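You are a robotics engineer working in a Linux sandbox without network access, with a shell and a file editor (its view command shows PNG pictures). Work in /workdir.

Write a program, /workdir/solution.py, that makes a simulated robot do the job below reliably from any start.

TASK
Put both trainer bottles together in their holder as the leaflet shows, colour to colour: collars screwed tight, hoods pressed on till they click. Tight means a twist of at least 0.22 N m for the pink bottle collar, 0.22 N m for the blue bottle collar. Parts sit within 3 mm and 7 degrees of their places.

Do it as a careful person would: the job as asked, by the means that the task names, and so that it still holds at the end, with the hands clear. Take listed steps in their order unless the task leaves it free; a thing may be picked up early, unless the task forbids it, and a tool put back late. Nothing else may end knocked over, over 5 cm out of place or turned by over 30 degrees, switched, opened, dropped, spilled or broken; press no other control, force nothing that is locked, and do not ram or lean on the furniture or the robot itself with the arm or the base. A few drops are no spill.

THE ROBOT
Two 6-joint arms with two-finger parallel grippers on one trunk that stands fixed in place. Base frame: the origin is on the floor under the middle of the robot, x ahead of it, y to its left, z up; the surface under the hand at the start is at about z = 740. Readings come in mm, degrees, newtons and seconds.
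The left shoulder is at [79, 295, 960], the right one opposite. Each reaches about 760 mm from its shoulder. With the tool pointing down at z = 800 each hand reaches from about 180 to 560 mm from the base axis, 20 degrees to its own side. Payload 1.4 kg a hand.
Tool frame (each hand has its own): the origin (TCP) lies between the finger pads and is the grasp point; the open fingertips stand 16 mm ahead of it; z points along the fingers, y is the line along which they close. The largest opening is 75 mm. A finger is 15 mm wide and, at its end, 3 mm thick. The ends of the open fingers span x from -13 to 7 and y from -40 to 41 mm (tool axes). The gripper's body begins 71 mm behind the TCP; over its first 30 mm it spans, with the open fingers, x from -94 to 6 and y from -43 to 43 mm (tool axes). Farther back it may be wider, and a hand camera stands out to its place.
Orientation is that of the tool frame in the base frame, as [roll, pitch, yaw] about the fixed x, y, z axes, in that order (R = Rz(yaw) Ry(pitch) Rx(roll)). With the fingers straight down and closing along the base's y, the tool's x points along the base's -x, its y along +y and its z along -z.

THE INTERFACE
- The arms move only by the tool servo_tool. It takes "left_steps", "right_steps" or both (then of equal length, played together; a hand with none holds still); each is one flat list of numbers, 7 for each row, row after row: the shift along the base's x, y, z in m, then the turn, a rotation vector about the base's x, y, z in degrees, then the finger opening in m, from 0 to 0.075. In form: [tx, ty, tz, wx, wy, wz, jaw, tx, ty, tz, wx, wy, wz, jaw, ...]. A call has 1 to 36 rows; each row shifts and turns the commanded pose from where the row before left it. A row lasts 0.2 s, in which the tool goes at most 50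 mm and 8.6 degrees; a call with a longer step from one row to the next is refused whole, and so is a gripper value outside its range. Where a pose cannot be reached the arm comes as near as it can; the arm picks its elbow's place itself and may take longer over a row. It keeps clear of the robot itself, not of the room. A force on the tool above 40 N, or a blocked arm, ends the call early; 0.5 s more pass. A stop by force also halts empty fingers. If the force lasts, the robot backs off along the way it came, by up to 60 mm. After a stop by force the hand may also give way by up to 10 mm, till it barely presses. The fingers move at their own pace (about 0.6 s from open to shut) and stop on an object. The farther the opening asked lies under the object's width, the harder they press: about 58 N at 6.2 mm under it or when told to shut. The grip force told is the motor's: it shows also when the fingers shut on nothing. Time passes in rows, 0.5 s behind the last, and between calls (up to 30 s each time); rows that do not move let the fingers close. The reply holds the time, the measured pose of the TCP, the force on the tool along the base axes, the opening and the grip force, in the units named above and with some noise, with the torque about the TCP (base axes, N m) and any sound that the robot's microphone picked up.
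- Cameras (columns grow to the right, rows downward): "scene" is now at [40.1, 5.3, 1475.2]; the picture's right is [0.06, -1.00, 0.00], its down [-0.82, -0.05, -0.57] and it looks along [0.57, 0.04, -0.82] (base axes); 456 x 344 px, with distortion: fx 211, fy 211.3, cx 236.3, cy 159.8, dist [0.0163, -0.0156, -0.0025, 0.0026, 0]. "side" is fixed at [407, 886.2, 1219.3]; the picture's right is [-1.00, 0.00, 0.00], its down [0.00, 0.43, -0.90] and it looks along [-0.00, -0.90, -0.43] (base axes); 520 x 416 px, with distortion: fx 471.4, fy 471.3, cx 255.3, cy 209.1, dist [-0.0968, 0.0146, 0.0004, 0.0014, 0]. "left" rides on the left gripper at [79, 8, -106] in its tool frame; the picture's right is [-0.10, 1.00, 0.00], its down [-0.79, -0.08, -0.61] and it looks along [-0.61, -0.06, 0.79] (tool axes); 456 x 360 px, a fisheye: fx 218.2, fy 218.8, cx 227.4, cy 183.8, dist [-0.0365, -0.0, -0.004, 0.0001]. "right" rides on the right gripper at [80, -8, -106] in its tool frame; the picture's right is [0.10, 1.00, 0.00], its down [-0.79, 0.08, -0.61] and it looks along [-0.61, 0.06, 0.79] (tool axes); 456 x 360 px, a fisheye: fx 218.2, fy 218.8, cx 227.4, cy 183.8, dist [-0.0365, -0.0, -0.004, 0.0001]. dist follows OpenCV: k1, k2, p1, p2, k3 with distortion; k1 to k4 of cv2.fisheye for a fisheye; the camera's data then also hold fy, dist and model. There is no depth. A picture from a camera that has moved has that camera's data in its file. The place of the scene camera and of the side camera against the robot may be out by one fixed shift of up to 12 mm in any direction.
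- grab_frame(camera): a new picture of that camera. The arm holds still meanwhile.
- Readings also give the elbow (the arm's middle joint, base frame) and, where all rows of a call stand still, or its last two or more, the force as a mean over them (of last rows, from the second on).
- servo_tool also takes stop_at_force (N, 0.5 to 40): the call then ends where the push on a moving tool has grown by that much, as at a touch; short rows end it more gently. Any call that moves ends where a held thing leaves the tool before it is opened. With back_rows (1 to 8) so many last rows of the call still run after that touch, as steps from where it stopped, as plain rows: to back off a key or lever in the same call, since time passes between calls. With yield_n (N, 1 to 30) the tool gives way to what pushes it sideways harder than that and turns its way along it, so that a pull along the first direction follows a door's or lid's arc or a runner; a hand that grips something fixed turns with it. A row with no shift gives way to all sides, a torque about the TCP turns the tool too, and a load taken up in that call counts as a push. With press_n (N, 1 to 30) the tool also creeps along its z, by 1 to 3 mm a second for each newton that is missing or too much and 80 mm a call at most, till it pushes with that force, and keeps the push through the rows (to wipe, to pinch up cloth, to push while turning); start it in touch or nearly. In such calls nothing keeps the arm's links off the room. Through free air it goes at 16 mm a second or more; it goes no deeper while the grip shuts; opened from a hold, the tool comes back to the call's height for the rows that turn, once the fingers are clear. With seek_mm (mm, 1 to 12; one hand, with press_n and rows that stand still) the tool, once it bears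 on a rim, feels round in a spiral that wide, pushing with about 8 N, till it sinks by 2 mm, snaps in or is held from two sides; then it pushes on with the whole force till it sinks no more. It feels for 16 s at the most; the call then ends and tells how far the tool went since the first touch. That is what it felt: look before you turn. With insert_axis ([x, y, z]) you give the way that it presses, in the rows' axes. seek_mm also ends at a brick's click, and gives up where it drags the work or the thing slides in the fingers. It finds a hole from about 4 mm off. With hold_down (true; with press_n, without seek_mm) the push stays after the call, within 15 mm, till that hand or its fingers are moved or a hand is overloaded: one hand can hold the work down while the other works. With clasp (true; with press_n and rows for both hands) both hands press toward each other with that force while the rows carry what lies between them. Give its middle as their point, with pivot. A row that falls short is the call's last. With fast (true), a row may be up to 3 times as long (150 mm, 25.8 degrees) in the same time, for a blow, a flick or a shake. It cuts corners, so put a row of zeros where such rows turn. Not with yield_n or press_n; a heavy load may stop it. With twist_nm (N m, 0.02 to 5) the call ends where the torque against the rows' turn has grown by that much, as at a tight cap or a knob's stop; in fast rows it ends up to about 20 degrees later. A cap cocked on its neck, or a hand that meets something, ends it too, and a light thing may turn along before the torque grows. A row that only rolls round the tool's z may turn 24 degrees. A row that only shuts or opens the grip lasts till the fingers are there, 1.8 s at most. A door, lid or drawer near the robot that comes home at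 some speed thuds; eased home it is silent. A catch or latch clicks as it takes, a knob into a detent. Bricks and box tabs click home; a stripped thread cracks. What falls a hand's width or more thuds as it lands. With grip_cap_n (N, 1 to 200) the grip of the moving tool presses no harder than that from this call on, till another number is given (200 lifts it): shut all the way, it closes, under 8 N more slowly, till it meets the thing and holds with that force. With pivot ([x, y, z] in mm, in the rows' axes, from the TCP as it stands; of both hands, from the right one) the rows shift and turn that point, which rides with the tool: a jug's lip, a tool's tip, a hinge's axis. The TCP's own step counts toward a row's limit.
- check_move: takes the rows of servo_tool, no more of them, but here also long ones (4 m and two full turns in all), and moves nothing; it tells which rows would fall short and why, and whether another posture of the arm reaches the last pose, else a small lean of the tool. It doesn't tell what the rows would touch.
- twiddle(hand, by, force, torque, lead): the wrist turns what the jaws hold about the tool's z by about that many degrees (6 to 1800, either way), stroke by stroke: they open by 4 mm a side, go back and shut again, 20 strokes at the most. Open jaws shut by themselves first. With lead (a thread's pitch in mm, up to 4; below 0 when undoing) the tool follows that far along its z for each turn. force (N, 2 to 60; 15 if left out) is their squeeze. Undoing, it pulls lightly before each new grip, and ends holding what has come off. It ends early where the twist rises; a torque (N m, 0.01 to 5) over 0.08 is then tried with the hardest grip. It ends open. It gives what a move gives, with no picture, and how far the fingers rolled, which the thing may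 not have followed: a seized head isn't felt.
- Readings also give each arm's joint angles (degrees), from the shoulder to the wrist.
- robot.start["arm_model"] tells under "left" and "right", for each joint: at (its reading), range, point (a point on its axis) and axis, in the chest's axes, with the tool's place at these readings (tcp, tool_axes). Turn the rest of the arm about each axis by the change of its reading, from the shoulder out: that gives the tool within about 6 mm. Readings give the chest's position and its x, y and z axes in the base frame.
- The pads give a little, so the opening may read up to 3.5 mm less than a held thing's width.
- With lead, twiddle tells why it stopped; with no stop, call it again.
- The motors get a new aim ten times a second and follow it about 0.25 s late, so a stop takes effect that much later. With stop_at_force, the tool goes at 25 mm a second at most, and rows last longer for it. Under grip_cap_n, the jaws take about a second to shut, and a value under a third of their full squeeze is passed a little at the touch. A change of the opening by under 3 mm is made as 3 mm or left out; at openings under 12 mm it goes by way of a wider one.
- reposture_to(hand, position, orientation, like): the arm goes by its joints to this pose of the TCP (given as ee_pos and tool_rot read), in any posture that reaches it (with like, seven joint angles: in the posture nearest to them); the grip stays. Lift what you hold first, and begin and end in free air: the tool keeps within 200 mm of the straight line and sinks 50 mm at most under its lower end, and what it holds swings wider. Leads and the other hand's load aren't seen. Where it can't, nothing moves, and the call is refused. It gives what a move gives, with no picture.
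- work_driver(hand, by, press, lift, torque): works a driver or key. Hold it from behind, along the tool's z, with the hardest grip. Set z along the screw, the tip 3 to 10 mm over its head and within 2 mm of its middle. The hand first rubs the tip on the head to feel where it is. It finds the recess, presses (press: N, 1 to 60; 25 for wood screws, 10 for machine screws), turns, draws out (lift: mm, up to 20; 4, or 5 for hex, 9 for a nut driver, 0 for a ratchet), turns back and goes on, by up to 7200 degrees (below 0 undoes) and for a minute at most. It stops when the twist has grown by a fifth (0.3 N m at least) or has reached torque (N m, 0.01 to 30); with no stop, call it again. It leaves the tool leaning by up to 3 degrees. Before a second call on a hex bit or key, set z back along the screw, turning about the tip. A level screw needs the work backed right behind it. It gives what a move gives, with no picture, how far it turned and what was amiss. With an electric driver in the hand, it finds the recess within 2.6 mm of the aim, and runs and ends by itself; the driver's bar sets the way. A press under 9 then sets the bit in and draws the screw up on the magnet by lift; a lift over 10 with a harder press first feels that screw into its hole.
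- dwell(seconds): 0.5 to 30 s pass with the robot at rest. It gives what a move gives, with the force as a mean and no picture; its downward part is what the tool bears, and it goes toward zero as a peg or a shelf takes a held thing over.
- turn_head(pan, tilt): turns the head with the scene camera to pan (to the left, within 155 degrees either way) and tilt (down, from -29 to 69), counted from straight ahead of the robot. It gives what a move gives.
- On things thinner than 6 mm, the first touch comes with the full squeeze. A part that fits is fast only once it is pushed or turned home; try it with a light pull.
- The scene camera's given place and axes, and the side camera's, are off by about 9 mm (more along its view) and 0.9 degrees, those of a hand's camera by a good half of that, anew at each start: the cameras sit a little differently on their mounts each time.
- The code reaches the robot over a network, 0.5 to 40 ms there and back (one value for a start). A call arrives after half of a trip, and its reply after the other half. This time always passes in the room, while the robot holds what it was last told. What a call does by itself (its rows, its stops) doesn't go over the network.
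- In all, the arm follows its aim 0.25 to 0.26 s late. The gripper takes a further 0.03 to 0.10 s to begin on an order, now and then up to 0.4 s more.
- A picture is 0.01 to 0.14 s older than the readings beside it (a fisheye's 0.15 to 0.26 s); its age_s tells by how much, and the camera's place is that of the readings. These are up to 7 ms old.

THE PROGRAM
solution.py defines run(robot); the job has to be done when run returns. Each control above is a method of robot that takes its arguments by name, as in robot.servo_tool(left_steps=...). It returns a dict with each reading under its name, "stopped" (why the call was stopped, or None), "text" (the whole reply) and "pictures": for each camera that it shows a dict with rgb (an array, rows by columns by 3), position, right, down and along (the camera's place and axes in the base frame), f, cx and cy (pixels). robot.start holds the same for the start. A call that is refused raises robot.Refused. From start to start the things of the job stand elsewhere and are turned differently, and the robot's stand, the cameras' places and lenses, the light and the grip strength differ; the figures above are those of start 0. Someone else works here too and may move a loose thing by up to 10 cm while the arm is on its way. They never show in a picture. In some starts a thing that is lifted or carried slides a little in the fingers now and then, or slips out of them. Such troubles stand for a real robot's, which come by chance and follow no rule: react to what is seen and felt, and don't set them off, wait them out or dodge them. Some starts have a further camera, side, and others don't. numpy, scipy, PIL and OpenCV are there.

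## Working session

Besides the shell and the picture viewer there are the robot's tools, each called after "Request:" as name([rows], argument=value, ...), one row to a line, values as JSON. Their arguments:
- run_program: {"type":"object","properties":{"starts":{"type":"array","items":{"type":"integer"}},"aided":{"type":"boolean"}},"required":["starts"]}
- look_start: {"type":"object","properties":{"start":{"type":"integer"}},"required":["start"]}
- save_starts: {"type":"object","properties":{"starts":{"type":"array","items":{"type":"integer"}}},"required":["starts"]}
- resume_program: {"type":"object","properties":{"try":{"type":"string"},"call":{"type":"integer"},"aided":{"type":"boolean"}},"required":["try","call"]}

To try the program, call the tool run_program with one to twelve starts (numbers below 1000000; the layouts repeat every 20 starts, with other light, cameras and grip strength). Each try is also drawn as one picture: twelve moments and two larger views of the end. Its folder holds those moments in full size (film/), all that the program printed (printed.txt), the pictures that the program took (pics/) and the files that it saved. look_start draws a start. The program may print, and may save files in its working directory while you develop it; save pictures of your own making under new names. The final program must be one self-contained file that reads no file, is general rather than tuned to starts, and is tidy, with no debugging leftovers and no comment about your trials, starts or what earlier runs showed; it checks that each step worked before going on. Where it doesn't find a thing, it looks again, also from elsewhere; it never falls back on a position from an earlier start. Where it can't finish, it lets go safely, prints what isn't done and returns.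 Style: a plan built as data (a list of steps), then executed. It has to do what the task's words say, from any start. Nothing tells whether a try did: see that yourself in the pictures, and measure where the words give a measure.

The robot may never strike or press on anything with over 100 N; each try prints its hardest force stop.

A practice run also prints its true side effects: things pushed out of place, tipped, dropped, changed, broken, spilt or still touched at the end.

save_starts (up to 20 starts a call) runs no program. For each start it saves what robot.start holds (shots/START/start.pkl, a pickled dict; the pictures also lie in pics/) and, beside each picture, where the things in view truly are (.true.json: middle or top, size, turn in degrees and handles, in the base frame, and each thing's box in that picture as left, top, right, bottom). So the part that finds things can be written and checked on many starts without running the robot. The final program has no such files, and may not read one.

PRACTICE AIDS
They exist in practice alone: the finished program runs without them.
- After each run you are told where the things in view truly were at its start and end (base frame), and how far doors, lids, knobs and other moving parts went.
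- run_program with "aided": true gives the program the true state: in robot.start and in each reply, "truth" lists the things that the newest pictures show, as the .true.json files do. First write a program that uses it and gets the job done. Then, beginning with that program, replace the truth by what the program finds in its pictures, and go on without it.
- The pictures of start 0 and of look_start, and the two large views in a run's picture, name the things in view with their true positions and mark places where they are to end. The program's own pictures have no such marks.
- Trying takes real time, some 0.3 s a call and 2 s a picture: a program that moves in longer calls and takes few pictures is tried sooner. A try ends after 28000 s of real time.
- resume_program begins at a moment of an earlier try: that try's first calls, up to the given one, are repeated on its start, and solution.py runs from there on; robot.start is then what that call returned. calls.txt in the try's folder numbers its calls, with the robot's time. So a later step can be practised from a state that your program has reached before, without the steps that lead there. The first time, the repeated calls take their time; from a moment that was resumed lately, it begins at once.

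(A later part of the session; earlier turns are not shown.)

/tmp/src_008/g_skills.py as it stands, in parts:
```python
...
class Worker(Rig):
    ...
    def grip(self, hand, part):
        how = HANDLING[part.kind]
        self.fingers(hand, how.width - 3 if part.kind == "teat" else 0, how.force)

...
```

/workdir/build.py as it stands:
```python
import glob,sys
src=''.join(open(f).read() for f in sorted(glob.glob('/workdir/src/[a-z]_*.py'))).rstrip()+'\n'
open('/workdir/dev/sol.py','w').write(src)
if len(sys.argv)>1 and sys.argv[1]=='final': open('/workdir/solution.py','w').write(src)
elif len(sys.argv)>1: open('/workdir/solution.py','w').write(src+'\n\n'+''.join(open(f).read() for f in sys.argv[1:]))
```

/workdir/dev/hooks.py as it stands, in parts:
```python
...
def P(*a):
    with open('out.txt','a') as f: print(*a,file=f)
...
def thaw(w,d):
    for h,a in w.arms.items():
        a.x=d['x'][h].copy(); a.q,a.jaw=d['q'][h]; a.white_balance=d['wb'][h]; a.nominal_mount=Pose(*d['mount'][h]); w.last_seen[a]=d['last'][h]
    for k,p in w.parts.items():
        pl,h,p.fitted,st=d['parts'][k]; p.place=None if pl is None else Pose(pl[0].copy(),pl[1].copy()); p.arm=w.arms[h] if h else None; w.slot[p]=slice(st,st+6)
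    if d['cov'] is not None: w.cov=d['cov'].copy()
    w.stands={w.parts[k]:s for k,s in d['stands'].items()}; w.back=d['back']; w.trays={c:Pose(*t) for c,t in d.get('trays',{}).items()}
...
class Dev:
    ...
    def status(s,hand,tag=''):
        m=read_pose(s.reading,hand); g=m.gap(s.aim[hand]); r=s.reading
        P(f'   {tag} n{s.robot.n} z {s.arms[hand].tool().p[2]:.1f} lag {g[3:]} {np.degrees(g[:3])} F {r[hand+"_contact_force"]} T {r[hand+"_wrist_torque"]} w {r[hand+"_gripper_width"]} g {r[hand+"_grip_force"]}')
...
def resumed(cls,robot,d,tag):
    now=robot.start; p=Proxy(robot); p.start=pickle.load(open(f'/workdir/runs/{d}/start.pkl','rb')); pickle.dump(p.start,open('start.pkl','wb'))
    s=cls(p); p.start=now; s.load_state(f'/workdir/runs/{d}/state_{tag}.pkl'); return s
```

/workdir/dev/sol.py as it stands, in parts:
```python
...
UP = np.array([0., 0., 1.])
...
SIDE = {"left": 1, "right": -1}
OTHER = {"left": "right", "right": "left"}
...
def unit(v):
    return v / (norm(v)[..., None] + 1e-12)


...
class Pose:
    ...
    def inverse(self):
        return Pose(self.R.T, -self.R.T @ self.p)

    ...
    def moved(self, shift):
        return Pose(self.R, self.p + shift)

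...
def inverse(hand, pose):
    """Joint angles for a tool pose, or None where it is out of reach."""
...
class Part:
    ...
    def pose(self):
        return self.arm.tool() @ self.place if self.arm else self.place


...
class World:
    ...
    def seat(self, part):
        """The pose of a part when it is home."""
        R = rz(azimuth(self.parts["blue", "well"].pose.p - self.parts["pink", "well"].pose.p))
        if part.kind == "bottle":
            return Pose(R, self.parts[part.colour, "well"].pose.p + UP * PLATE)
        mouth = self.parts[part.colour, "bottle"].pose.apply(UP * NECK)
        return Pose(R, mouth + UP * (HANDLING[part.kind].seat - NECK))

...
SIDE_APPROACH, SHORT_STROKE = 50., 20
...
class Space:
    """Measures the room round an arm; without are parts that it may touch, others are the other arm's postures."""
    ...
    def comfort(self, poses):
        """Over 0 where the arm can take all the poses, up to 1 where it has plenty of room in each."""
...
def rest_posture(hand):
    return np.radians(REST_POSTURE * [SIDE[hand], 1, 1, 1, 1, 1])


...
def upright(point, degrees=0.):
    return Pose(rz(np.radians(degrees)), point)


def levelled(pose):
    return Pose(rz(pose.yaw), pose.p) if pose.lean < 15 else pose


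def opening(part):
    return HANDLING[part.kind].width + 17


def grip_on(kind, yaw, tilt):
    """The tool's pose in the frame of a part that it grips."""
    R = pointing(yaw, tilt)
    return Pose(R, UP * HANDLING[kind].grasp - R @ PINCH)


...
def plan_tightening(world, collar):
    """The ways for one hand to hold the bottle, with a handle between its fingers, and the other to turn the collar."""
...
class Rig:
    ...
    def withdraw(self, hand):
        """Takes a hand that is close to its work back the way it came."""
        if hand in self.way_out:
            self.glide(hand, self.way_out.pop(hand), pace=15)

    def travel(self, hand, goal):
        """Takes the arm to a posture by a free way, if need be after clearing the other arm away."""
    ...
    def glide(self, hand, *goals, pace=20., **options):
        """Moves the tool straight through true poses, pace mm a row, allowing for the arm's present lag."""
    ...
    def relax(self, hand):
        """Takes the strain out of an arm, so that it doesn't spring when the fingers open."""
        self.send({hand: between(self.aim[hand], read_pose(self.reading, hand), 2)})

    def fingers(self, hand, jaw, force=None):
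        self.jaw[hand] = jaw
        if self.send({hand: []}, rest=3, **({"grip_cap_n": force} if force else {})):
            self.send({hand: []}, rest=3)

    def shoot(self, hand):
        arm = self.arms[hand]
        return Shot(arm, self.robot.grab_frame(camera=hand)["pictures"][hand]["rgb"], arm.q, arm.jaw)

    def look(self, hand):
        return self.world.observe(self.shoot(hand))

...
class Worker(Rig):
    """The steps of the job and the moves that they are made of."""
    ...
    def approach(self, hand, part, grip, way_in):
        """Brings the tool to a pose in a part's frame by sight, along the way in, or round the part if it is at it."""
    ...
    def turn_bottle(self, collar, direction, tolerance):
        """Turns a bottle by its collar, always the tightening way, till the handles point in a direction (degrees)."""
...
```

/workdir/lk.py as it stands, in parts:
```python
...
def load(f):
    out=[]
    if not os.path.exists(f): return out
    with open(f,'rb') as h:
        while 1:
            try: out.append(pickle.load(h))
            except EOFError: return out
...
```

```bash
cd /workdir && grep -n "SIDE_GRIPS\|SIDE_APPROACH" src/e_planner.py | head; sed -n 90,125p src/c_shapes.py; for d in runs/016_*; do echo $d; awk '/===== tighten/{f=1} f&&/fingers .* 0 36/{print}' $d/out.txt | sed 's/lag.*w / w /' | awk '{print $2,$7,$9,$11}' | tr '\n' ';' | cut -c1-200; echo; done
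```

```text
7:SIDE_GRIPS = ((-50, 18), (-56, 14), (-62, 8), (-68, 2))
8:SIDE_APPROACH, SHORT_STROKE = 50., 20
334:        for tilt, lower in SIDE_GRIPS:
336:            holds = reachable(holding, feet[0], hold, lambda tool: -SIDE_APPROACH * tool.R[:, 2])
        return np.concatenate(points), unit(np.concatenate(normals)), np.array(kinds)


SHAPES = dict(
    well=Shape([(28.1, 8), (32.6, 6.6), (32, 27.6), (28.2, 27.6)]),
    bottle=Shape([(0, 0, WHITE), (25, 0, WHITE), (26.5, 2, WHITE), (26.8, 66.4), (26.8, 78.6, WHITE),
                  (25.8, 88.2, WHITE), (20.2, 94, WHITE), (20.2, 112, WHITE), (17.5, 112, WHITE),
                  (17.5, 90, HIDDEN), (0, 90, HIDDEN)]),
    ring=Shape([(20.5, 0), (26.1, -.3), (26.1, 6.1), (20.3, 6.1)],
               handle=[(29, 2), (41.5, 1), (46, -3), (52, -16), (50, -37), (41, -54)]),
    straw=Shape([(0, 0, HIDDEN), (3.7, 0, HIDDEN), (3.7, 44, HIDDEN), (3.7, 46), (3.7, 80.6), (16.3, 80.6),
                 (16.3, 85.6), (20.2, 85.6), (20.2, 87.7), (7.3, 87.7), (7.3, 98), (0, 98, HIDDEN)]),
    teat=Shape([(0, 0), (20, 0), (20, 2.7), (16.5, 2.7), (16.5, 10), (14.5, 17), (9.8, 22), (5.6, 28),
                (5.6, 39), (0, 39)]),
    collar=Shape([(21.3, 0), (25.5, 0), (25.9, 18.7), (23.2, 18.7), (23.3, 24.8), (16.3, 24.8), (16.3, 20),
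                  (21.3, 20)]),
    hood=Shape([(0, 0), (25.8, 0), (25.3, 18), (23.8, 28), (21.8, 35), (16, 40.5), (8, 43), (0, 44)]),
)
SOFT = dict(teat=11.2)
DISC = Shape([(0, -3), (20, -3), (20, .5), (0, .5)])


class Squeezed:
    """A soft shape, narrowed to a share of its width along a direction."""

    def __init__(self, shape, direction, share):
        self.shape, self.squeeze = shape, np.eye(3) - (1 - share) * np.outer(direction, direction)
        self.relax = np.linalg.inv(self.squeeze)

    def __getattr__(self, name):
        return getattr(self.shape, name)

    def solid(self, X):
        return self.shape.solid(X @ self.relax)

    def outline(self, eye, step):
runs/016_start84
left 817.0 52.3 35.6;right 864.1 51.1 34.9;right 863.2 49.9 34.7;right 864.0 50.2 35.0;right 864.0 51.1 30.7;right 865.3 50.9 34.8;right 864.9 50.2 34.7;right 864.1 50.6 35.0;right 864.7 51.1 35.1;rig

runs/016_start85
right 870.0 51.1 35.0;left 813.7 52.0 32.9;right 866.4 51.1 31.6;right 866.7 50.8 34.5;right 866.1 50.6 33.7;right 865.1 50.4 32.9;right 867.5 50.1 33.2;right 867.1 50.1 31.6;right 864.3 50.6 33.6;rig

runs/016_start86
left 863.9 51.0 32.6;left 808.1 52.8 32.6;right 862.3 50.4 32.7;right 865.9 50.4 32.7;right 863.2 51.0 33.1;right 866.6 51.0 33.2;right 866.0 50.7 33.9;right 864.2 51.0 32.7;right 862.8 50.4 31.8;righ

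runs/016_start87
left 812.7 52.8 34.5;right 868.1 50.2 32.0;right 866.8 50.2 31.5;right 866.3 50.9 33.9;right 867.4 50.9 31.9;right 867.3 51.2 32.6;right 865.9 50.9 31.9;right 866.9 50.9 33.3;right 867.0 50.2 32.5;

runs/016_start88
right 866.4 50.4 30.9;left 809.9 52.4 30.0;right 866.3 51.0 33.2;right 866.5 51.0 30.4;right 866.8 50.4 34.7;right 867.6 50.4 32.9;right 865.6 51.0 35.3;right 867.8 51.0 34.2;right 867.6 51.0 34.3;rig

runs/016_start89
left 868.0 50.7 33.0;left 810.0 53.0 33.9;right 864.5 51.1 33.3;right 863.1 51.1 32.4;right 862.0 51.1 32.7;right 863.6 51.1 33.1;right 865.4 49.9 34.1;right 864.8 50.3 33.7;right 861.2 50.7 33.6;righ

runs/016_start90
left 868.5 50.2 32.1;left 813.1 52.8 31.2;right 867.5 50.5 31.2;right 866.6 50.8 31.2;right 867.3 51.2 30.7;right 865.8 51.2 31.2;right 865.9 50.5 31.2;right 864.6 51.2 30.7;right 865.9 50.8 31.1;righ

runs/016_start91
right 811.9 52.7 29.5;left 865.1 51.1 29.9;left 867.1 51.1 33.6;left 865.7 50.9 33.4;left 868.1 51.1 30.3;left 867.7 50.0 33.7;left 867.2 51.1 33.6;left 865.9 50.8 34.0;left 865.0 50.4 33.1;

runs/016_start92
left 864.7 50.5 31.6;left 808.1 52.5 34.1;right 864.4 50.8 31.7;right 864.7 50.8 32.5;right 864.2 50.8 32.0;right 865.1 50.2 36.0;right 865.2 51.2 35.1;right 864.7 51.2 32.1;right 864.9 51.2 32.6;righ

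runs/016_start93
left 868.8 50.6 35.2;left 809.1 52.9 31.4;right 865.7 50.6 34.2;right 865.0 50.6 35.1;right 867.4 50.1 35.9;right 867.4 50.1 33.3;right 866.8 50.8 33.4;right 865.6 50.4 35.3;right 867.4 51.1 34.8;righ

runs/016_start94
left 866.2 50.6 33.4;left 808.8 52.2 29.9;right 865.6 51.1 29.9;right 865.5 50.0 34.1;right 864.2 50.3 33.6;right 865.1 50.4 30.2;right 865.6 50.9 34.0;right 867.1 50.0 29.6;right 864.4 51.1 29.7;righ

runs/016_start95
left 868.5 50.2 31.3;left 807.2 52.1 32.4;right 866.3 50.2 31.0;right 866.0 50.2 30.9;right 865.8 50.2 31.0;right 867.7 50.8 31.6;right 866.2 50.2 31.5;right 865.6 51.1 31.8;right 864.0 50.5 30.9;righ
```

```bash
cd /workdir && ls runs/018_start88/film runs/018_start88/pics | head -60; sed -n 1,60p src/e_planner.py
```

```text
runs/018_start88/film:
00_301s.png
01_318s.png
02_337s.png
03_356s.png
04_376s.png
05_396s.png
06_396s.png
07_417s.png
08_440s.png
09_464s.png
10_489s.png
11_489s.png

runs/018_start88/pics:
302_right.json
302_right.png
303_left.json
303_left.png
304_right.json
304_right.png
308_right.json
308_right.png
310_right.json
310_right.png
313_right.json
313_right.png
321_left.json
321_left.png
322_right.json
322_right.png
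327_left.json
327_left.png
329_left.json
329_left.png
331_left.json
331_left.png
332_right.json
332_right.png
334_right.json
334_right.png
336_right.json
336_right.png
339_right.json
339_right.png
349_right.json
349_right.png
354_right.json
354_right.png
357_right.json
357_right.png
364_right.json
364_right.png
369_right.json
369_right.png
373_right.json
373_right.png
389_right.json
389_right.png
394_right.json
# ---------------------------------------------------------------- keeping clear

PLATFORM_EDGE, PLATFORM_TOP, MAST = 172., 865., (-30., 50.)
CLEAR, LINK_MARGIN, NEAREST_WRIST, OWN_ARM = 14., 10., 70., 53.
JOINT_SWEEP, EASY_ELBOW = np.array([1, 1, 1, .6, .5, .3]), np.radians(34.)
TILTS = (0, 10, 20, 30, 38, 46, 54, 62, 70)
SIDE_GRIPS = ((-50, 18), (-56, 14), (-62, 8), (-68, 2))
SIDE_APPROACH, SHORT_STROKE = 50., 20
PINCH = np.array([1.5, 0., 10.5])
REST_POSTURE = np.array([25., 0., 100., 60., 0., 0.])


@dataclass(frozen=True)
class Handling:
    """How a kind of part is taken and put on; heights in mm."""
    grasp: float      # of the pinch over the part's foot
    width: float      # of the part between the fingers
    force: float      # of the grip, N
    lift: float       # till it is free of what it stood on
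    seat: float       # of its foot over the bottle's, when it is home
    clear: float      # over the seat, where it is free to move sideways
    mouth: float      # over the seat, where it has to be in line
    drop: float       # over the seat, where it is let go
    rest: float       # over the seat, the most at which it counts as on
    rim: float        # over the seat, of what it has to meet


HANDLING = dict(
    bottle=Handling(grasp=74, width=53, force=20, lift=55, seat=0, clear=20, mouth=20, drop=2, rest=8, rim=20),
    ring=Handling(grasp=3, width=52, force=15, lift=65, seat=90, clear=22, mouth=22, drop=5, rest=12, rim=22),
    straw=Handling(grasp=97, width=14.5, force=12, lift=65, seat=26.6, clear=86, mouth=6, drop=0, rest=3, rim=86),
    teat=Handling(grasp=33, width=11, force=7, lift=45, seat=114.2, clear=10, mouth=6, drop=1, rest=4, rim=8),
    collar=Handling(grasp=13, width=51.5, force=20, lift=45, seat=96.2, clear=58, mouth=21, drop=4, rest=11, rim=20),
    hood=Handling(grasp=14, width=51.5, force=15, lift=45, seat=115.2, clear=39, mouth=7, drop=0, rest=4.5, rim=8),
)


class Stuck(Exception):
    """A step did not work out."""


def gripper_balls(jaw):
    """Balls (x, y, z, radius) that cover a gripper and its camera, in the tool frame."""
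    balls = [(x, y, -78, 19) for x in (-76, -44, -12) for y in (-26, 0, 26)]
    balls += [(-44, 0, -105, 33), (-44, 0, -138, 35), (82, 0, -112, 18), (50, 0, -110, 8), (15, 0, -110, 8)]
    for z, side in itertools.product((14, 7, -2, -12, -24, -36, -49, -62), (1, -1)):
        half, back = np.interp(z, *FINGER_THICKNESS) / 2, np.interp(z, *FINGER_BACK) - 12 * (z < -55)
        for x in np.linspace(FINGER_FRONT - half, back + min(half, 5), int((FINGER_FRONT - back) / 14) + 2):
            balls.append((x, side * (jaw / 2 + half), z, half))
    return np.array(balls)


def part_balls(part):
    """Small balls round a part, in its own frame."""
    shape, angle = part.shape, np.linspace(0, 2 * np.pi, 10, endpoint=False)
    balls = [np.c_[r * np.cos(angle), r * np.sin(angle), z + 0 * angle, 2 + 0 * angle]
             for r, z in shape.corners[cv2.convexHull(shape.corners.astype(np.float32), returnPoints=False)[:, 0]]]
    if shape.handle is not None:
        balls += [[(flip * r, 0, z, 6)] for r, z in shape.handle for flip in (1, -1)]
    return np.concatenate(balls)
```

View /workdir/runs/018_start88/film.png

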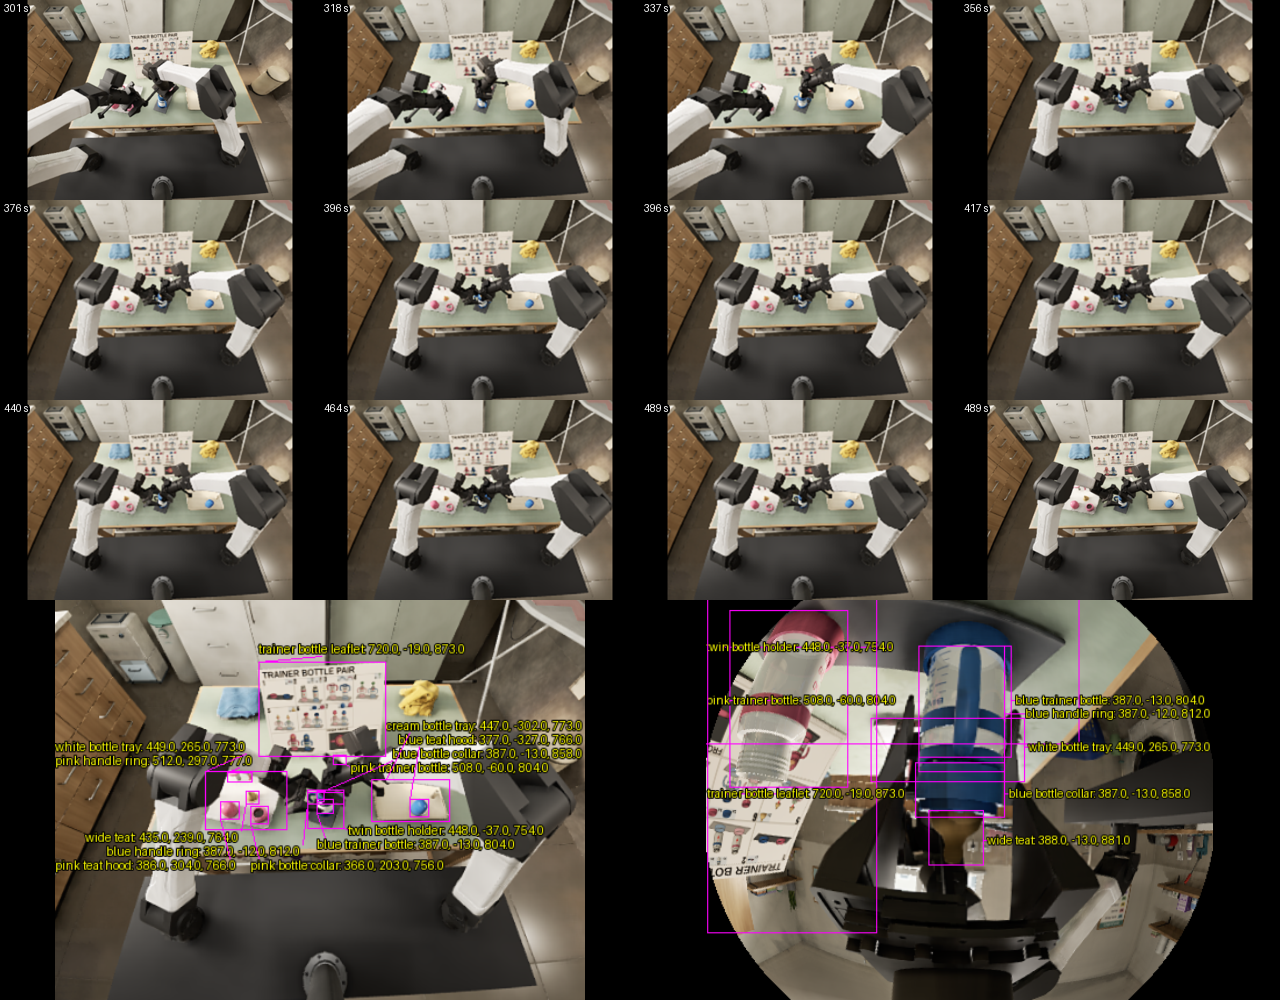

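```bash
cd /workdir && grep -n "FINGER_" src/*.py | head; sed -n '/^def grip_on/,/^def plan_put/p' src/e_planner.py; sed -n '/^class Space/,/^def /p' src/e_planner.py; sed -n '/    def travel/,/    def bear/p' src/f_rig.py
```

```text
src/b_arm.py:3:FINGER_FRONT, FINGER_TIP = 7.1, 15.5
src/b_arm.py:4:FINGER_THICKNESS = ([-72, -62, -50, -35, -20, -12, -4, 5, 15], [28, 27.5, 23.35, 17.18, 10.86, 7.49, 5.86, 4.3, 2.5])
src/b_arm.py:5:FINGER_BACK = ([-72, -45, -35, -25, -15, -5, 5, 15], [-80, -48.12, -40.49, -33.64, -27.12, -20.77, -13.78, -4.33])
src/b_arm.py:126:            outer = np.c_[FINGER_FRONT + 0 * zo, side * (jaw / 2 + np.interp(zo, *FINGER_THICKNESS)), zo]
src/b_arm.py:127:            inner = np.c_[np.interp(zi, *FINGER_BACK), side * jaw / 2 + 0 * zi, zi]
src/b_arm.py:128:            tip = np.array([[FINGER_FRONT, side * (jaw / 2 + 1.25), FINGER_TIP]] * 4)
src/b_arm.py:164:        palm = self.lens.project(self.mount().local(np.c_[FINGER_FRONT + 0 * y, y, -58 + 0 * y]))
src/b_arm.py:167:            outer = np.c_[FINGER_FRONT + 0 * z, side * (jaw / 2 + np.interp(z, *FINGER_THICKNESS)), z]
src/b_arm.py:168:            for x in (np.interp(z, *FINGER_BACK), FINGER_FRONT + 0 * z):
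src/c_shapes.py:139:        finger = (z < FINGER_TIP + 1.5) & (y > 0) & (y < np.interp(z, *FINGER_THICKNESS) + 1.5)
def grip_on(kind, yaw, tilt):
    """The tool's pose in the frame of a part that it grips."""
    R = pointing(yaw, tilt)
    return Pose(R, UP * HANDLING[kind].grasp - R @ PINCH)


def ease(space, tool, rises):
    """How well a pose of the tool, and those above it, suit the arm."""
    turn = abs(wrap(heading(tool) - bearing(space.arm.hand, tool.p), 360))
    comfort = space.comfort([tool.moved(UP * rise) for rise in rises]) if turn < 125 else -1
    return np.sqrt(comfort) - (turn / 200) ** 2 if comfort > .07 else -np.inf


@dataclass
class Way:
    """How a hand works at a seat: its pose in the part's frame, the part's turn, and how much farther that can go."""
    merit: float
    hand: str
    grip: Pose
    spin: float
    stroke: int

    def tool(self, foot, turned=0.):
        return upright(foot, self.spin - turned) @ self.grip


def plan_put(world, hand, part, grip):
class Space:
    """Measures the room round an arm; without are parts that it may touch, others are the other arm's postures."""

    def __init__(self, world, hand, jaw, without=(), others=None, loaded=True):
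        self.arm, other = world.arms[hand], world.arms[OTHER[hand]]
        self.body = gripper_balls(jaw)
        self.load = load_balls(world, self.arm) if loaded else []
        standing_parts = [p for p in world.known() if not p.arm and p not in without]
        self.columns = np.array([c for p in standing_parts for c in columns(p)] + [(0, 0, 0, 0)]
                                + [stand for part, stand in world.stands.items() if part not in without])
        self.trays, self.back = list(world.trays.values()), world.back
        other_body = np.concatenate([gripper_balls(other.jaw)] + load_balls(world, other))
        postures = [other.q] if others is None else others
        self.other = np.concatenate([arm_balls(other, q, other_body) for q in postures] + [np.zeros((1, 4))])

    def to_things(self, balls):
        aside = norm(balls[:, None, :2] - self.columns[:, :2]) - self.columns[:, 2]
        above = balls[:, 2:3] - self.columns[:, 3]
        gaps = np.hypot(np.maximum(aside, 0), np.maximum(above, 0)) + np.minimum(np.maximum(aside, above), 0)
        return (gaps.min(1) - balls[:, 3]).min()

    def to_rims(self, balls):
        on_trays = np.array([tray.local(balls[:, :3]) for tray in self.trays]).reshape(-1, len(balls), 3)
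        aside, above = abs((abs(on_trays[..., :2]) - TRAY_HALF).max(2)) - 2, on_trays[..., 2] - TRAY_RIM
        return (np.hypot(np.maximum(aside, 0), np.maximum(above, 0)) - balls[:, 3]).min(initial=np.inf)

    def to_own_arm(self, q):
        tool, points, _ = forward(self.arm.hand, q)
        return gap_to_line(placed(tool, self.body), points[1], points[2]) - OWN_ARM

    def clearance(self, q):
        """The least distance of the hand and its load from anything, less a margin for what is known roughly."""
        tool = self.arm.tool(q)
        hand, links = placed(tool, self.body), link_balls(self.arm, q)
        x, y, z, r = np.r_[hand, links[-2:]].T
        gaps = [min((z - r - TABLE - TRAY - np.clip(r, 0, TRAY_RIM)).min(), self.to_rims(hand)) + CLEAR / 2,
                (np.maximum(x - PLATFORM_EDGE, z - PLATFORM_TOP) - r).min() - 8,
                (np.maximum(.82 * (self.back - x) + .57 * (z - TABLE), z - 1020) - r).min() + CLEAR,
                (np.hypot(x - MAST[0], y) - r).min() - MAST[1],
                (links[-2, :3] - shoulder(self.arm.hand)) @ rz(q[0])[:, 0] - NEAREST_WRIST,
                self.to_own_arm(q)]
        hand = np.concatenate([hand] + [placed(tool, balls) for balls in self.load])
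        return min(*gaps, self.to_things(hand), gap(np.r_[hand, links + [0, 0, 0, LINK_MARGIN]], self.other) - 10)

    def comfort(self, poses):
        """Over 0 where the arm can take all the poses, up to 1 where it has plenty of room in each."""
        postures = [self.arm.joints_for(pose) for pose in poses]
        room = min(joint_room(q) for q in postures)
        if room < 2:
            return -1.
        elbow = min(q[2] for q in postures) - JOINT_LOW[2]
        return min((room - 2) / 14, (elbow / EASY_ELBOW) ** 2, (min(map(self.clearance, postures)) - 3) / CLEAR, 1)

    def route(self, goal):
        """Postures on a free way to the goal: grows a tree of free stretches from each end till the two meet."""
        start, rng = self.arm.q, np.random.default_rng(0)
        ends = [(q, self.clearance(q) - 2) for q in (start, goal)]

        def length(way):
            return sum(np.degrees(norm((b - a) * JOINT_SWEEP)) for a, b in zip(way, way[1:]))

        def clear(q):
            return self.clearance(q) >= min(CLEAR, *(room + .5 * length([q, end]) for end, room in ends))

        def free(a, b):
            steps = np.linspace(0, 1, int(length([a, b]) / 2) + 3)[1:-1]
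            return all(clear(a + t * (b - a)) for t in rng.permutation(steps))

        def detours(q):
            tool, outward = self.arm.tool(q), rz(q[0])[:, 0]
            for up, back in ((35, 0), (70, 0), (70, 60), (120, 40)):
                yield self.arm.joints_for(tool.moved(up * UP - back * outward))
            yield np.r_[q[0], rest_posture(self.arm.hand)[1:]]
            while True:
                yield q + np.radians(rng.normal([0, -8, 0, -5, 0, 0], [14, 14, 18, 20, 18, 25]) * rng.uniform(.3, 1.6))

        def tidy(way):
            for i, j in itertools.combinations(range(len(way)), 2):
                if j > i + 1 and free(way[i], way[j]):
                    return tidy(way[:i + 1] + way[j:])
            return way

        if free(start, goal):
            return [start, goal]
        trees = [[start]], [[goal]]
        for vias in itertools.islice(zip(detours(start), detours(goal)), 250):
            for via in vias:
                if joint_room(via) > 2 and clear(via):
                    joined = [next((branch for branch in sorted(tree, key=lambda b: length(b + [via]))[:4]
                                    if free(branch[-1], via)), None) for tree in trees]
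                    if all(joined):
                        return tidy(joined[0] + [via] + joined[1][::-1])
                    for tree, branch in zip(trees, joined):
                        tree += [branch + [via]] if branch else []
        raise Stuck(f"no free way for the {self.arm.hand} arm")


def rest_posture(hand):
    def travel(self, hand, goal):
        """Takes the arm to a posture by a free way, if need be after clearing the other arm away."""
        self.withdraw(hand)
        jaw, other = max(self.arms[hand].jaw, self.jaw[hand]), OTHER[hand]
        try:
            space = Space(self.world, hand, jaw)
            if space.clearance(goal) < min(5, Space(self.world, hand, jaw, others=[]).clearance(goal)):
                raise Stuck("the other arm is in the way")
            way = space.route(goal)
        except Stuck:
            self.withdraw(other)
            self.follow(other, Space(self.world, other, OPEN).route(rest_posture(other)))
            way = Space(self.world, hand, jaw).route(goal)
        if norm(goal - way[0]) > .02:
            self.follow(hand, way)

    def follow(self, hand, way):
        stopped = self.send({hand: self.sweep(hand, way)})
        self.astray(hand)
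        if stopped or norm(read_pose(self.reading, hand).p - forward(hand, way[-1])[0].p) > 25:
            raise Stuck(f"the {hand} arm did not get through: {stopped}")

    def lag(self, hand):
        """By how much the command has to lie beyond the tool, as far as that will last."""
        return .85 * np.clip(read_pose(self.reading, hand).gap(self.aim[hand]), -MOST_LAG, MOST_LAG)

    def glide(self, hand, *goals, pace=20., **options):
        """Moves the tool straight through true poses, pace mm a row, allowing for the arm's present lag."""
        line, lag, q = [self.aim[hand]], self.lag(hand), self.arms[hand].q
        for goal in goals:
            q, last = self.postures(hand, goal), q
            target = forward(hand, q)[0].nudged(lag)
            rows = max(norm(target.p - line[-1].p) / pace, abs(q[2] - last[2]) / ROW_ELBOW)
            line += between(line[-1], target, int(rows) + 1)
        return self.send({hand: line[1:]}, **options)

    def sink(self, hand, goal):
        """Lowers the tool to a pose in short stages, till it is there or has twice been held up."""
        arm, stalls = self.arms[hand], 0
        while stalls < 2 and (above := arm.tool().p[2] - goal.p[2]) > 1.5:
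            stage = [goal.moved(UP * height) for height in (above, max(above - 9, 0))]
            self.glide(hand, *stage, pace=3, stop_at_force=6)
            stalls += arm.tool().p[2] - goal.p[2] > above - 2.5

    def give(self, hand):
        """How far the joints give to a torque without their readings showing it."""
        return np.r_[0, self.arms[hand].x[Arm.SAG], 0]

    def bear(self, hand, stretches, push, **options):
```

```bash
cd /workdir && cat dev/hooks.py | sed -n 1,80p; cat t_mock.py | head -60; ls t_*.py
```

```text
# ---- development harness
import pickle, os, time, sys, traceback
np.set_printoptions(precision=1, suppress=True, linewidth=200)
def P(*a):
    with open('out.txt','a') as f: print(*a,file=f)
class Proxy:
    """Counts the calls and logs them."""
    def __init__(s,robot,n=0): s.r=robot; s.start=robot.start; s.Refused=robot.Refused; s.n=n; s.truth=None; s.t=0; pickle.dump(robot.start,open('start.pkl','wb'))
    def __getattr__(s,name):
        def call(**kw):
            r=getattr(s.r,name)(**kw); s.n+=1
            if r.get('truth'): s.truth=r['truth']
            s.t=r.get('time_s',s.t)
            e={k:v for k,v in r.items() if k not in('pictures','text','arm_model')}
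            if name=='grab_frame': e['png']=cv2.imencode('.png',r['pictures'][kw['camera']]['rgb'])[1]
            else: e['text']=r.get('text')
            with open('calls.pkl','ab') as f: pickle.dump((s.n,name,kw,e),f)
            if r.get('stopped'): P('   STOP',s.n,r['stopped'])
            if r.get('heard'): P('   HEARD',s.n,r['heard'])
            if name!='grab_frame':
                odd=[l for l in (r.get('text') or '').split('\n') if not l.startswith(('left_','right_','time_s','chest','head pan','stops so far','left joints','right joints','heard'))]
                if odd: P('   TEXT',s.n,odd)
            return r
        return call
def freeze(w):
    return dict(x={h:a.x.copy() for h,a in w.arms.items()},q={h:(a.q.copy(),a.jaw) for h,a in w.arms.items()},cov=w.cov.astype(np.float64),last={a.hand:q for a,q in w.last_seen.items()},
        parts={k:(None if p.place is None else (p.place.R.copy(),p.place.p.copy()),p.arm.hand if p.arm else None,p.fitted,w.slot[p].start) for k,p in w.parts.items()},
        stands={(p.colour,p.kind):s for p,s in w.stands.items()},back=w.back,trays={c:(t.R,t.p) for c,t in w.trays.items()},wb={h:a.white_balance for h,a in w.arms.items()},mount={h:(a.nominal_mount.R,a.nominal_mount.p) for h,a in w.arms.items()})
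def thaw(w,d):
    for h,a in w.arms.items():
        a.x=d['x'][h].copy(); a.q,a.jaw=d['q'][h]; a.white_balance=d['wb'][h]; a.nominal_mount=Pose(*d['mount'][h]); w.last_seen[a]=d['last'][h]
    for k,p in w.parts.items():
        pl,h,p.fitted,st=d['parts'][k]; p.place=None if pl is None else Pose(pl[0].copy(),pl[1].copy()); p.arm=w.arms[h] if h else None; w.slot[p]=slice(st,st+6)
    if d['cov'] is not None: w.cov=d['cov'].copy()
    w.stands={w.parts[k]:s for k,s in d['stands'].items()}; w.back=d['back']; w.trays={c:Pose(*t) for c,t in d.get('trays',{}).items()}
def truth_of(T,part):
    key={'well':'holder','teat':'wide teat','straw':'straw','bottle':part.colour+' trainer','ring':part.colour+' handle','collar':part.colour+' bottle collar','hood':part.colour+' teat hood'}[part.kind]
    T=[t for t in T or [] if key in t['name']]
    if not T: return None
    t=min(T,key=lambda t:norm(np.array(t['centre'])-part.pose.p)); c=np.array(t['centre'],float)
    if part.kind=='well': c=c+rz(np.radians(t['yaw']))[:,0]*(-65 if part.colour=='pink' else 65)
    return c,t
class Dev:
    def save_state(s,tag):
        pickle.dump(dict(n=s.robot.n,world=freeze(s.world),aim={h:(a.R,a.p) for h,a in s.aim.items()},jaw=dict(s.jaw),way_out={h:(a.R,a.p) for h,a in s.way_out.items()},taken={(p.colour,p.kind):(a.R,a.p) for p,a in s.taken_from.items()},heard=s.heard,extra=getattr(s,'extra',None)),open(f'state_{tag}.pkl','wb')); P(f'#### state {tag} call {s.robot.n} t={s.robot.t}')
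    def load_state(s,path):
        d=pickle.load(open(path,'rb')); thaw(s.world,d['world']); s.aim={h:Pose(*a) for h,a in d['aim'].items()}; s.jaw=d['jaw']; s.robot.n=d['n']; s.extra=d['extra']; s.note(s.robot.start)
        s.way_out={h:Pose(*a) for h,a in d.get('way_out',{}).items()}; s.taken_from={s.world.parts[k]:Pose(*a) for k,a in d.get('taken',{}).items()}; s.heard=d.get('heard','')
    def look(s,hand):
        shot=s.shoot(hand); before=freeze(s.world); before['cov']=before['cov'].astype(np.float32); sup=s.world.observe(shot); after=freeze(s.world); after['cov']=None
        with open('looks.pkl','ab') as f: pickle.dump((s.robot.n,hand,before,after,{(p.colour,p.kind):v for p,v in sup.items()}),f)
        txt=''
        for p in s.world.known():
            if p.arm and all(q.place is not None for q in s.world.parts.values() if q.kind in('well','bottle')):
                seat=s.world.seat(p); txt+=f' | held {p.kind} {sup.get(p,-1):.2f} in {p.place.p} lean {p.pose.lean:.1f} off {p.pose.p-seat.p}'
                a,b=truth_of(s.robot.truth,p),truth_of(s.robot.truth,s.world.parts[p.colour,'well' if p.kind=='bottle' else 'bottle'])
                if a and b: txt+=f" true {(a[0]-b[0])[:2]} z{a[1]['foot_top_z']} t{a[1]['tilt']}"
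        P(f'  look {s.robot.n} {hand[0]}',' '.join(f'{p.colour[0]}{p.kind[:2]}{v*10:.0f}' for p,v in sup.items()),txt)
        return sup
    def report(s,colour=None):
        for p in s.world.known():
            a=truth_of(s.robot.truth,p)
            if colour is None or p.colour==colour and (p.fitted or p.kind=='well'):
                P('     ',p,p.pose.p,f'lean {p.pose.lean:.1f} yaw {np.degrees(p.pose.yaw):.0f}',*(() if a is None else ('true',a[0],a[1]['foot_top_z'],a[1]['yaw'],a[1]['tilt'])))
    def status(s,hand,tag=''):
        m=read_pose(s.reading,hand); g=m.gap(s.aim[hand]); r=s.reading
        P(f'   {tag} n{s.robot.n} z {s.arms[hand].tool().p[2]:.1f} lag {g[3:]} {np.degrees(g[:3])} F {r[hand+"_contact_force"]} T {r[hand+"_wrist_torque"]} w {r[hand+"_gripper_width"]} g {r[hand+"_grip_force"]}')
    def yaws(s,c,kinds=KINDS):
        out=''
        for k in kinds:
            p=s.world.parts[c,k]; a=p.place is not None and truth_of(s.robot.truth,p)
            if a and (p.fitted or p.arm or k=='well'): out+=f" {k[:2]} {a[0]} y{a[1]['yaw']:.0f} t{a[1]['tilt']}"
        P('     T',out)
def resumed(cls,robot,d,tag):
    now=robot.start; p=Proxy(robot); p.start=pickle.load(open(f'/workdir/runs/{d}/start.pkl','rb')); pickle.dump(p.start,open('start.pkl','wb'))
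    s=cls(p); p.start=now; s.load_state(f'/workdir/runs/{d}/state_{tag}.pkl'); return s
"""Kinematic mock with perfect sight: python3 t_mock.py layout [dx dy] [-v]"""
import sys,os,pickle,time,traceback; sys.path.insert(0,'/workdir'); sys.path.insert(0,'/workdir/dev')
import numpy as np, sol as S, tl
from sol import *
from tools import truth_poses
from scipy.spatial.transform import Rotation
V='-v' in sys.argv; R='-r' in sys.argv; os.makedirs('/tmp/mockpics',exist_ok=True)
COL=dict(pink=(225,120,140),blue=(50,110,185),green=(70,170,100),yellow=(225,185,90),white=(232,232,230),dark=(30,30,30))
class Mock:
    class Refused(Exception): pass
    def __init__(s,n,shift):
        s.start=pickle.load(open(f'/workdir/shots/{n}/start.pkl','rb')); s.pose={h:read_pose(s.start,h) for h in SIDE}; s.jaw={h:75 for h in SIDE}; s.t=0; s.calls=0; s.pics=0
        tp=truth_poses(tl.truth(n)); s.T={k:sorted(v,key=lambda t:-t.p[1]*(1 if k[0]=='pink' else -1))[0] for k,v in tp.items()}
        for c in COLOURS: s.T[c,'well']=s.T[c,'well'].moved(np.r_[shift,0])
        s.arm={h:Arm(h,s.start) for h in SIDE}; s.held={h:None for h in SIDE}; s.left=dict(pink=430.,blue=700.); s.wind=dict.fromkeys(COLOURS,0.); s.on=set(); s.heard=None; s.snapped=set(); s.push=dict.fromkeys(SIDE,0); s.worst=(99,)
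        s.cmd=dict(s.pose); s.pen=(0,); s.side=0; s.peak=dict.fromkeys(COLOURS,0.); s.discs=[Pose(np.eye(3),s.T[c,'ring'].p) for c in COLOURS]
    def tool(s,h): return s.arm[h].tool(inverse(h,s.pose[h]))
    def seat(s,k): return s.T[k[0],'well'].p+UP*(PLATE+HANDLING[k[1]].seat)
    def reply(s):
        r=dict(stopped=None,time_s=s.t,text='',heard=s.heard); s.heard=None
        for h,p in s.pose.items():
            q=np.degrees(inverse(h,p)); g=SIDE[h]; k=s.held[h] and s.held[h][0]
            r.update({h+'_ee_pos':list(p.p),h+'_tool_rot':list(Rotation.from_matrix(p.R).as_euler('xyz',degrees=True)),h+'_joint angles':[-g*q[0],q[1],0,q[2],q[3],90-g*q[4],-g*q[5]],
              h+'_gripper_width':HANDLING[k[1]].width-1 if k else s.jaw[h],h+'_grip_force':15*bool(k),h+'_contact_force':[0,0,s.push[h]],h+'_wrist_torque':[0,0,s.wind[k[0]]*(1 if k[1]=='collar' else -1) if k else 0]})
        return r
    def row(s,h,r):
        before=s.tool(h); s.pose[h]=s.cmd[h]=s.cmd[h].nudged(np.r_[np.radians(r[3:6]),r[:3]*1000]); s.jaw[h]=r[6]*1000
        q=inverse(h,s.pose[h]); assert joint_room(q)>-4.5,('unreachable row',h,q)
        tool=s.tool(h); s.push[h]=0
        if s.held[h] and s.held[h][0][1] in ('hood','collar') and norm((s.T[s.held[h][0]].p-s.seat(s.held[h][0]))[:2])<3 and s.T[s.held[h][0]].p[2]<s.seat(s.held[h][0])[2]+7:
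            k,place=s.held[h]; c=k[0]; t,pts,ax=forward(h,q); Jt=np.cross(ax,t.apply(PINCH)-pts)/1000
            at=lambda F:(s.arm[h].tool(q+COMPLIANCE*(Jt@F))@place).p
            A=np.array([at(e)-at(0*e) for e in np.eye(3)]).T
            for _ in range(2):
                floor=s.seat(k)+UP*(s.left[c]/120 if k[1]=='collar' else 3*(c not in s.snapped))
                F=np.linalg.solve(A+.15*np.diag([1,1,0]),floor-at(np.zeros(3)))
                if F[2]<0: F=np.r_[np.linalg.solve(A[:2,:2]+.15*np.eye(2),(floor-at(np.zeros(3)))[:2]),0]
                if k[1]=='hood' and F[2]>17 and c not in s.snapped: s.snapped.add(c); s.heard='snap'
            s.side=max(s.side,round(norm(F[:2]),1)); s.push[h]=F[2]; s.pose[h]=forward(h,q+COMPLIANCE*(Jt@F))[0]; tool=s.tool(h)
        B=np.array([(x,side*(max(s.jaw[h],HANDLING[s.held[h][0][1]].width if s.held[h] else 0)/2+y),z) for side in (1,-1) for z in np.arange(15,-60,-3.) for x in np.linspace(FINGER_FRONT,np.interp(z,*FINGER_BACK),5) for y in (0.8,np.interp(z,*FINGER_THICKNESS))])
        for k,P in s.T.items():
            if not(s.held[h] and s.held[h][0]==k) and s.jaw[h]>=s.was[h] and s.jaw[h]>12 or s.held[h] and s.held[h][0]!=k:
                if norm(P.p-tool.p)<250:
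                    X=P.local(tool.apply(B)); n=int((SHAPES[k[1]].solid(X)>0).sum())
                    if n: s.pen=max(s.pen,(n,k,s.calls))
        if s.held[h]:
            k,place=s.held[h]; c=k[0]
            if s.jaw[h]>HANDLING[k[1]].width:
                s.held[h]=None; s.wind[c]=0
                if norm((s.T[k].p-s.seat(k))[:2])<3:
                    s.on.add(k); s.T[k]=Pose(rz(s.T[k].yaw),s.seat(k)+UP*(s.left[c]/120*(k[1]=='collar')+3*(k[1]=='hood' and c not in s.snapped)))
            elif k[1]=='collar' and norm((s.T[k].p-s.seat(k))[:2])<3 and s.T[k].p[2]<s.seat(k)[2]+7:
                d=-np.degrees(before.gap(tool)[2]); used=min(max(d,0),s.left[c]); s.left[c]-=used; d-=used
                if s.held[OTHER[h]]: s.wind[c]+=d/30; s.peak[c]=max(s.peak[c],s.wind[c])
                else:
                    assert d>-.5 or s.peak[c]>.22,('unscrews',d)
                    for kk in ('bottle','ring'): s.T[c,kk]=Pose(rz(-np.radians(d))@s.T[c,kk].R,s.T[c,kk].p)
                s.T[k]=Pose(rz(s.T[k].yaw),s.seat(k)+UP*s.left[c]/120)
            elif k not in s.on or k[1]!='bottle': s.T[k]=tool@place
        else:
t_K.py
t_ar.py
t_ar2.py
t_arm.py
t_body.py
t_calls.py
t_chk.py
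t_chk2.py
t_chk3.py
t_col.py
t_col2.py
t_drift.py
t_find.py
t_hd.py
t_hd2.py
t_hold.py
t_hold2.py
t_hold3.py
t_ins.py
t_jump.py
t_k.py
t_lag.py
t_lag2.py
t_leaf.py
t_mock.py
t_moved.py
t_ov.py
t_pic.py
t_plan.py
t_play.py
t_pq.py
t_pr.py
t_pw.py
t_pw2.py
t_pw3.py
t_pz.py
t_res.py
t_scr.py
t_sd.py
t_seat.py
t_stiff.py
t_stiff2.py
t_sv.py
t_sv2.py
t_two.py
t_wb.py
t_wf.py
t_wr.py
t_z.py
t_z2.py
t_zoom.py
```

```bash
cd /workdir && python3 build.py >/dev/null; cat > t_tg.py <<'EOF'
import sys,glob,pickle; sys.path.insert(0,'/workdir'); sys.path.insert(0,'/workdir/dev')
import numpy as np, sol as S, time
from sol import *
exec(open('/workdir/dev/hooks.py').read())
G=eval(sys.argv[1])
def worlds():
    for d in sorted(glob.glob('runs/016_*')):
        f=glob.glob(d+'/state_screw_down_*')[0]; c=f.split('_')[-2]
        w=Worker.__new__(Worker); st=pickle.load(open(d+'/start.pkl','rb'))
        class R: start=st
        w=Worker(R()); thaw(w.world,pickle.load(open(f,'rb'))['world']); yield d[-2:],c,w.world
for n,c,w in worlds():
    col=w.parts[c,'collar']; out=f'{n} {c} {w.seat(col).p[:2].round()}'
    for g in G:
        S.SIDE_GRIPS=(g,)
        try:
            h,t=plan_tightening(w,col); tilt=np.degrees(np.arccos(-t.grip.R[2,2])); out+=f' | {g} {h.merit:.2f} {h.hand[0]} t{tilt:.0f}'
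        except Stuck: out+=f' | {g} --'
    print(out,flush=True)
EOF
time python3 t_tg.py "[(-50,18),(-62,24),(-68,18),(55,10),(62,4),(70,0),(78,-4)]"
```

```text
84 pink [230.  40.] | (-50, 18) 0.64 l t62 | (-62, 24) -- | (-68, 18) -- | (55, 10) -- | (62, 4) -- | (70, 0) -- | (78, -4) --
85 pink [384. -21.] | (-50, 18) 0.98 l t55 | (-62, 24) -- | (-68, 18) -- | (55, 10) -- | (62, 4) -- | (70, 0) -- | (78, -4) --
86 pink [502.  53.] | (-50, 18) 1.00 l t55 | (-62, 24) -- | (-68, 18) -- | (55, 10) -- | (62, 4) -- | (70, 0) -- | (78, -4) --
87 blue [260.  57.] | (-50, 18) 0.96 l t48 | (-62, 24) -- | (-68, 18) -- | (55, 10) -- | (62, 4) -- | (70, 0) -- | (78, -4) --
88 blue [394. -12.] | (-50, 18) 1.00 l t48 | (-62, 24) -- | (-68, 18) -- | (55, 10) -- | (62, 4) -- | (70, 0) -- | (78, -4) --
89 blue [548. 165.] | (-50, 18) 0.22 l t62 | (-62, 24) -- | (-68, 18) -- | (55, 10) -- | (62, 4) -- | (70, 0) -- | (78, -4) --
90 pink [385. 114.] | (-50, 18) 0.86 l t55 | (-62, 24) -- | (-68, 18) -- | (55, 10) -- | (62, 4) -- | (70, 0) -- | (78, -4) --
91 pink [ 325. -114.] | (-50, 18) 0.96 r t48 | (-62, 24) -- | (-68, 18) -- | (55, 10) -- | (62, 4) -- | (70, 0) -- | (78, -4) --
92 pink [505.  47.] | (-50, 18) 1.00 l t55 | (-62, 24) -- | (-68, 18) -- | (55, 10) -- | (62, 4) -- | (70, 0) -- | (78, -4) --
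93 blue [293. 121.] | (-50, 18) 1.00 l t48 | (-62, 24) -- | (-68, 18) -- | (55, 10) -- | (62, 4) -- | (70, 0) -- | (78, -4) --
94 blue [420.  31.] | (-50, 18) 0.78 l t48 | (-62, 24) -- | (-68, 18) -- | (55, 10) -- | (62, 4) -- | (70, 0) -- | (78, -4) --
95 blue [332.  -2.] | (-50, 18) 1.00 l t48 | (-62, 24) -- | (-68, 18) -- | (55, 10) -- | (62, 4) -- | (70, 0) -- | (78, -4) --
real	2m11.835s
user	2m5.958s
sys	0m0.239s
```

```bash
cd /workdir && cat > dev/x10.py <<'EOF'
CAP=1e9
def side(tilt,lower,back=0):
    g=grip_on('bottle',0,tilt).moved(-lower*UP); d=unit(g.R[:,2]*[1,1,0]); return g.moved(-back*d)
def run(robot):
    s=resumed(X,robot,'016_start88','screw_down_blue_collar'); c='blue'; world=s.world; collar,bottle=world.parts[c,'collar'],world.parts[c,'bottle']
    def test(h,b,tag,pic=False):
        s.fingers(h,0,36); w=s.reading[h+'_gripper_width']; P('  RESULT',tag,w,'z',s.arms[h].tool().p[2].round(1),'n',s.robot.n)
        if pic:
            s.shoot(h); s.shoot(OTHER[h])
    def go(h,b,spin,g):
        tool=upright(b.pose.p,spin)@g
        s.glide(h,tool,pace=8); s.look(h); tool=upright(b.pose.p,spin)@g; s.glide(h,tool,pace=8)
    try:
        hold,way=plan_tightening(world,collar); s.turn_bottle(collar,hold.spin,10); h=hold.hand
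        for hand in SIDE: s.withdraw(hand); s.jaw[hand]=opening(collar)
        s.travel(way.hand,rest_posture(way.hand))
        tool=hold.tool(bottle.pose.p)
        s.approach(h,bottle,levelled(bottle.pose).inverse()@tool,-SIDE_APPROACH*tool.R[:,2])
        test(h,bottle,'base',True)
        for dz in (4,4):
            s.glide(h,s.arms[h].tool().moved(-dz*UP)); s.status(h,'pressed')
        s.relax(h); s.fingers(h,70)
        for g in ((-50,26),(-50,34),(-62,24),(-62,24,4),(-68,18),(-50,18,4),(-50,10)):
            go(h,bottle,hold.spin,side(*g)); test(h,bottle,g,g==(-62,24)); s.fingers(h,70)
        s.withdraw(h)
        for g in ((55,10),(70,0)):
            tool=upright(bottle.pose.p,hold.spin+180)@side(*g)
            try:
                if g[0]==55: s.approach(h,bottle,levelled(bottle.pose).inverse()@tool,-SIDE_APPROACH*tool.R[:,2])
                else: go(h,bottle,hold.spin+180,side(*g))
                test(h,bottle,g,True); s.fingers(h,70)
            except Stuck as e: P('  RESULT',g,e); break
        s.withdraw(h); s.travel(h,rest_posture(h))
        b=world.parts['pink','bottle']; h='right'; space=Space(world,h,70,[b,world.parts['pink','well']],[]); g=side(-50,18)
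        m,spin=max((space.comfort([t,t.moved(-50*t.R[:,2])]),k) for k in range(-180,180,10) for t in [upright(b.pose.p,k)@g])
        tool=upright(b.pose.p,spin)@g; s.jaw[h]=70; P('pink',m,spin)
        s.approach(h,b,levelled(b.pose).inverse()@tool,-SIDE_APPROACH*tool.R[:,2]); test(h,b,'bare',True); s.fingers(h,70); s.withdraw(h)
    except Exception: P(traceback.format_exc()); print(traceback.format_exc()[-300:])
    print('t',s.robot.t,'calls',s.robot.n)
EOF
sed -n '/^def pointing/,/^$/p' src/*.py; sed -n '/^def opening/,/^$/p' src/*.py;  sed -n '/^def unit/,/^$/p' src/*.py; grep -n "^TABLE\|TRAY_RIM *[,=]" src/*.py
```

```text
def pointing(yaw, tilt):
    """Tool axes with the fingers tilted from straight down toward a heading, both in degrees."""
    return rz(np.radians(yaw)) @ ry(np.radians(180 - tilt))

def opening(part):
    return HANDLING[part.kind].width + 17

def unit(v):
    return v / (norm(v)[..., None] + 1e-12)

src/a_geometry.py:21:TABLE = 740.
src/d_world.py:7:POSTS_ON_TRAY, TRAY_HALF, TRAY_RIM = np.array([[45., 55., 0.], [88., -25., 0.]]), np.array([118., 108.]), 12.
```

```bash
cd /workdir && python3 build.py dev/hooks.py dev/x7.py dev/x10.py
```

```text
(no output)
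```

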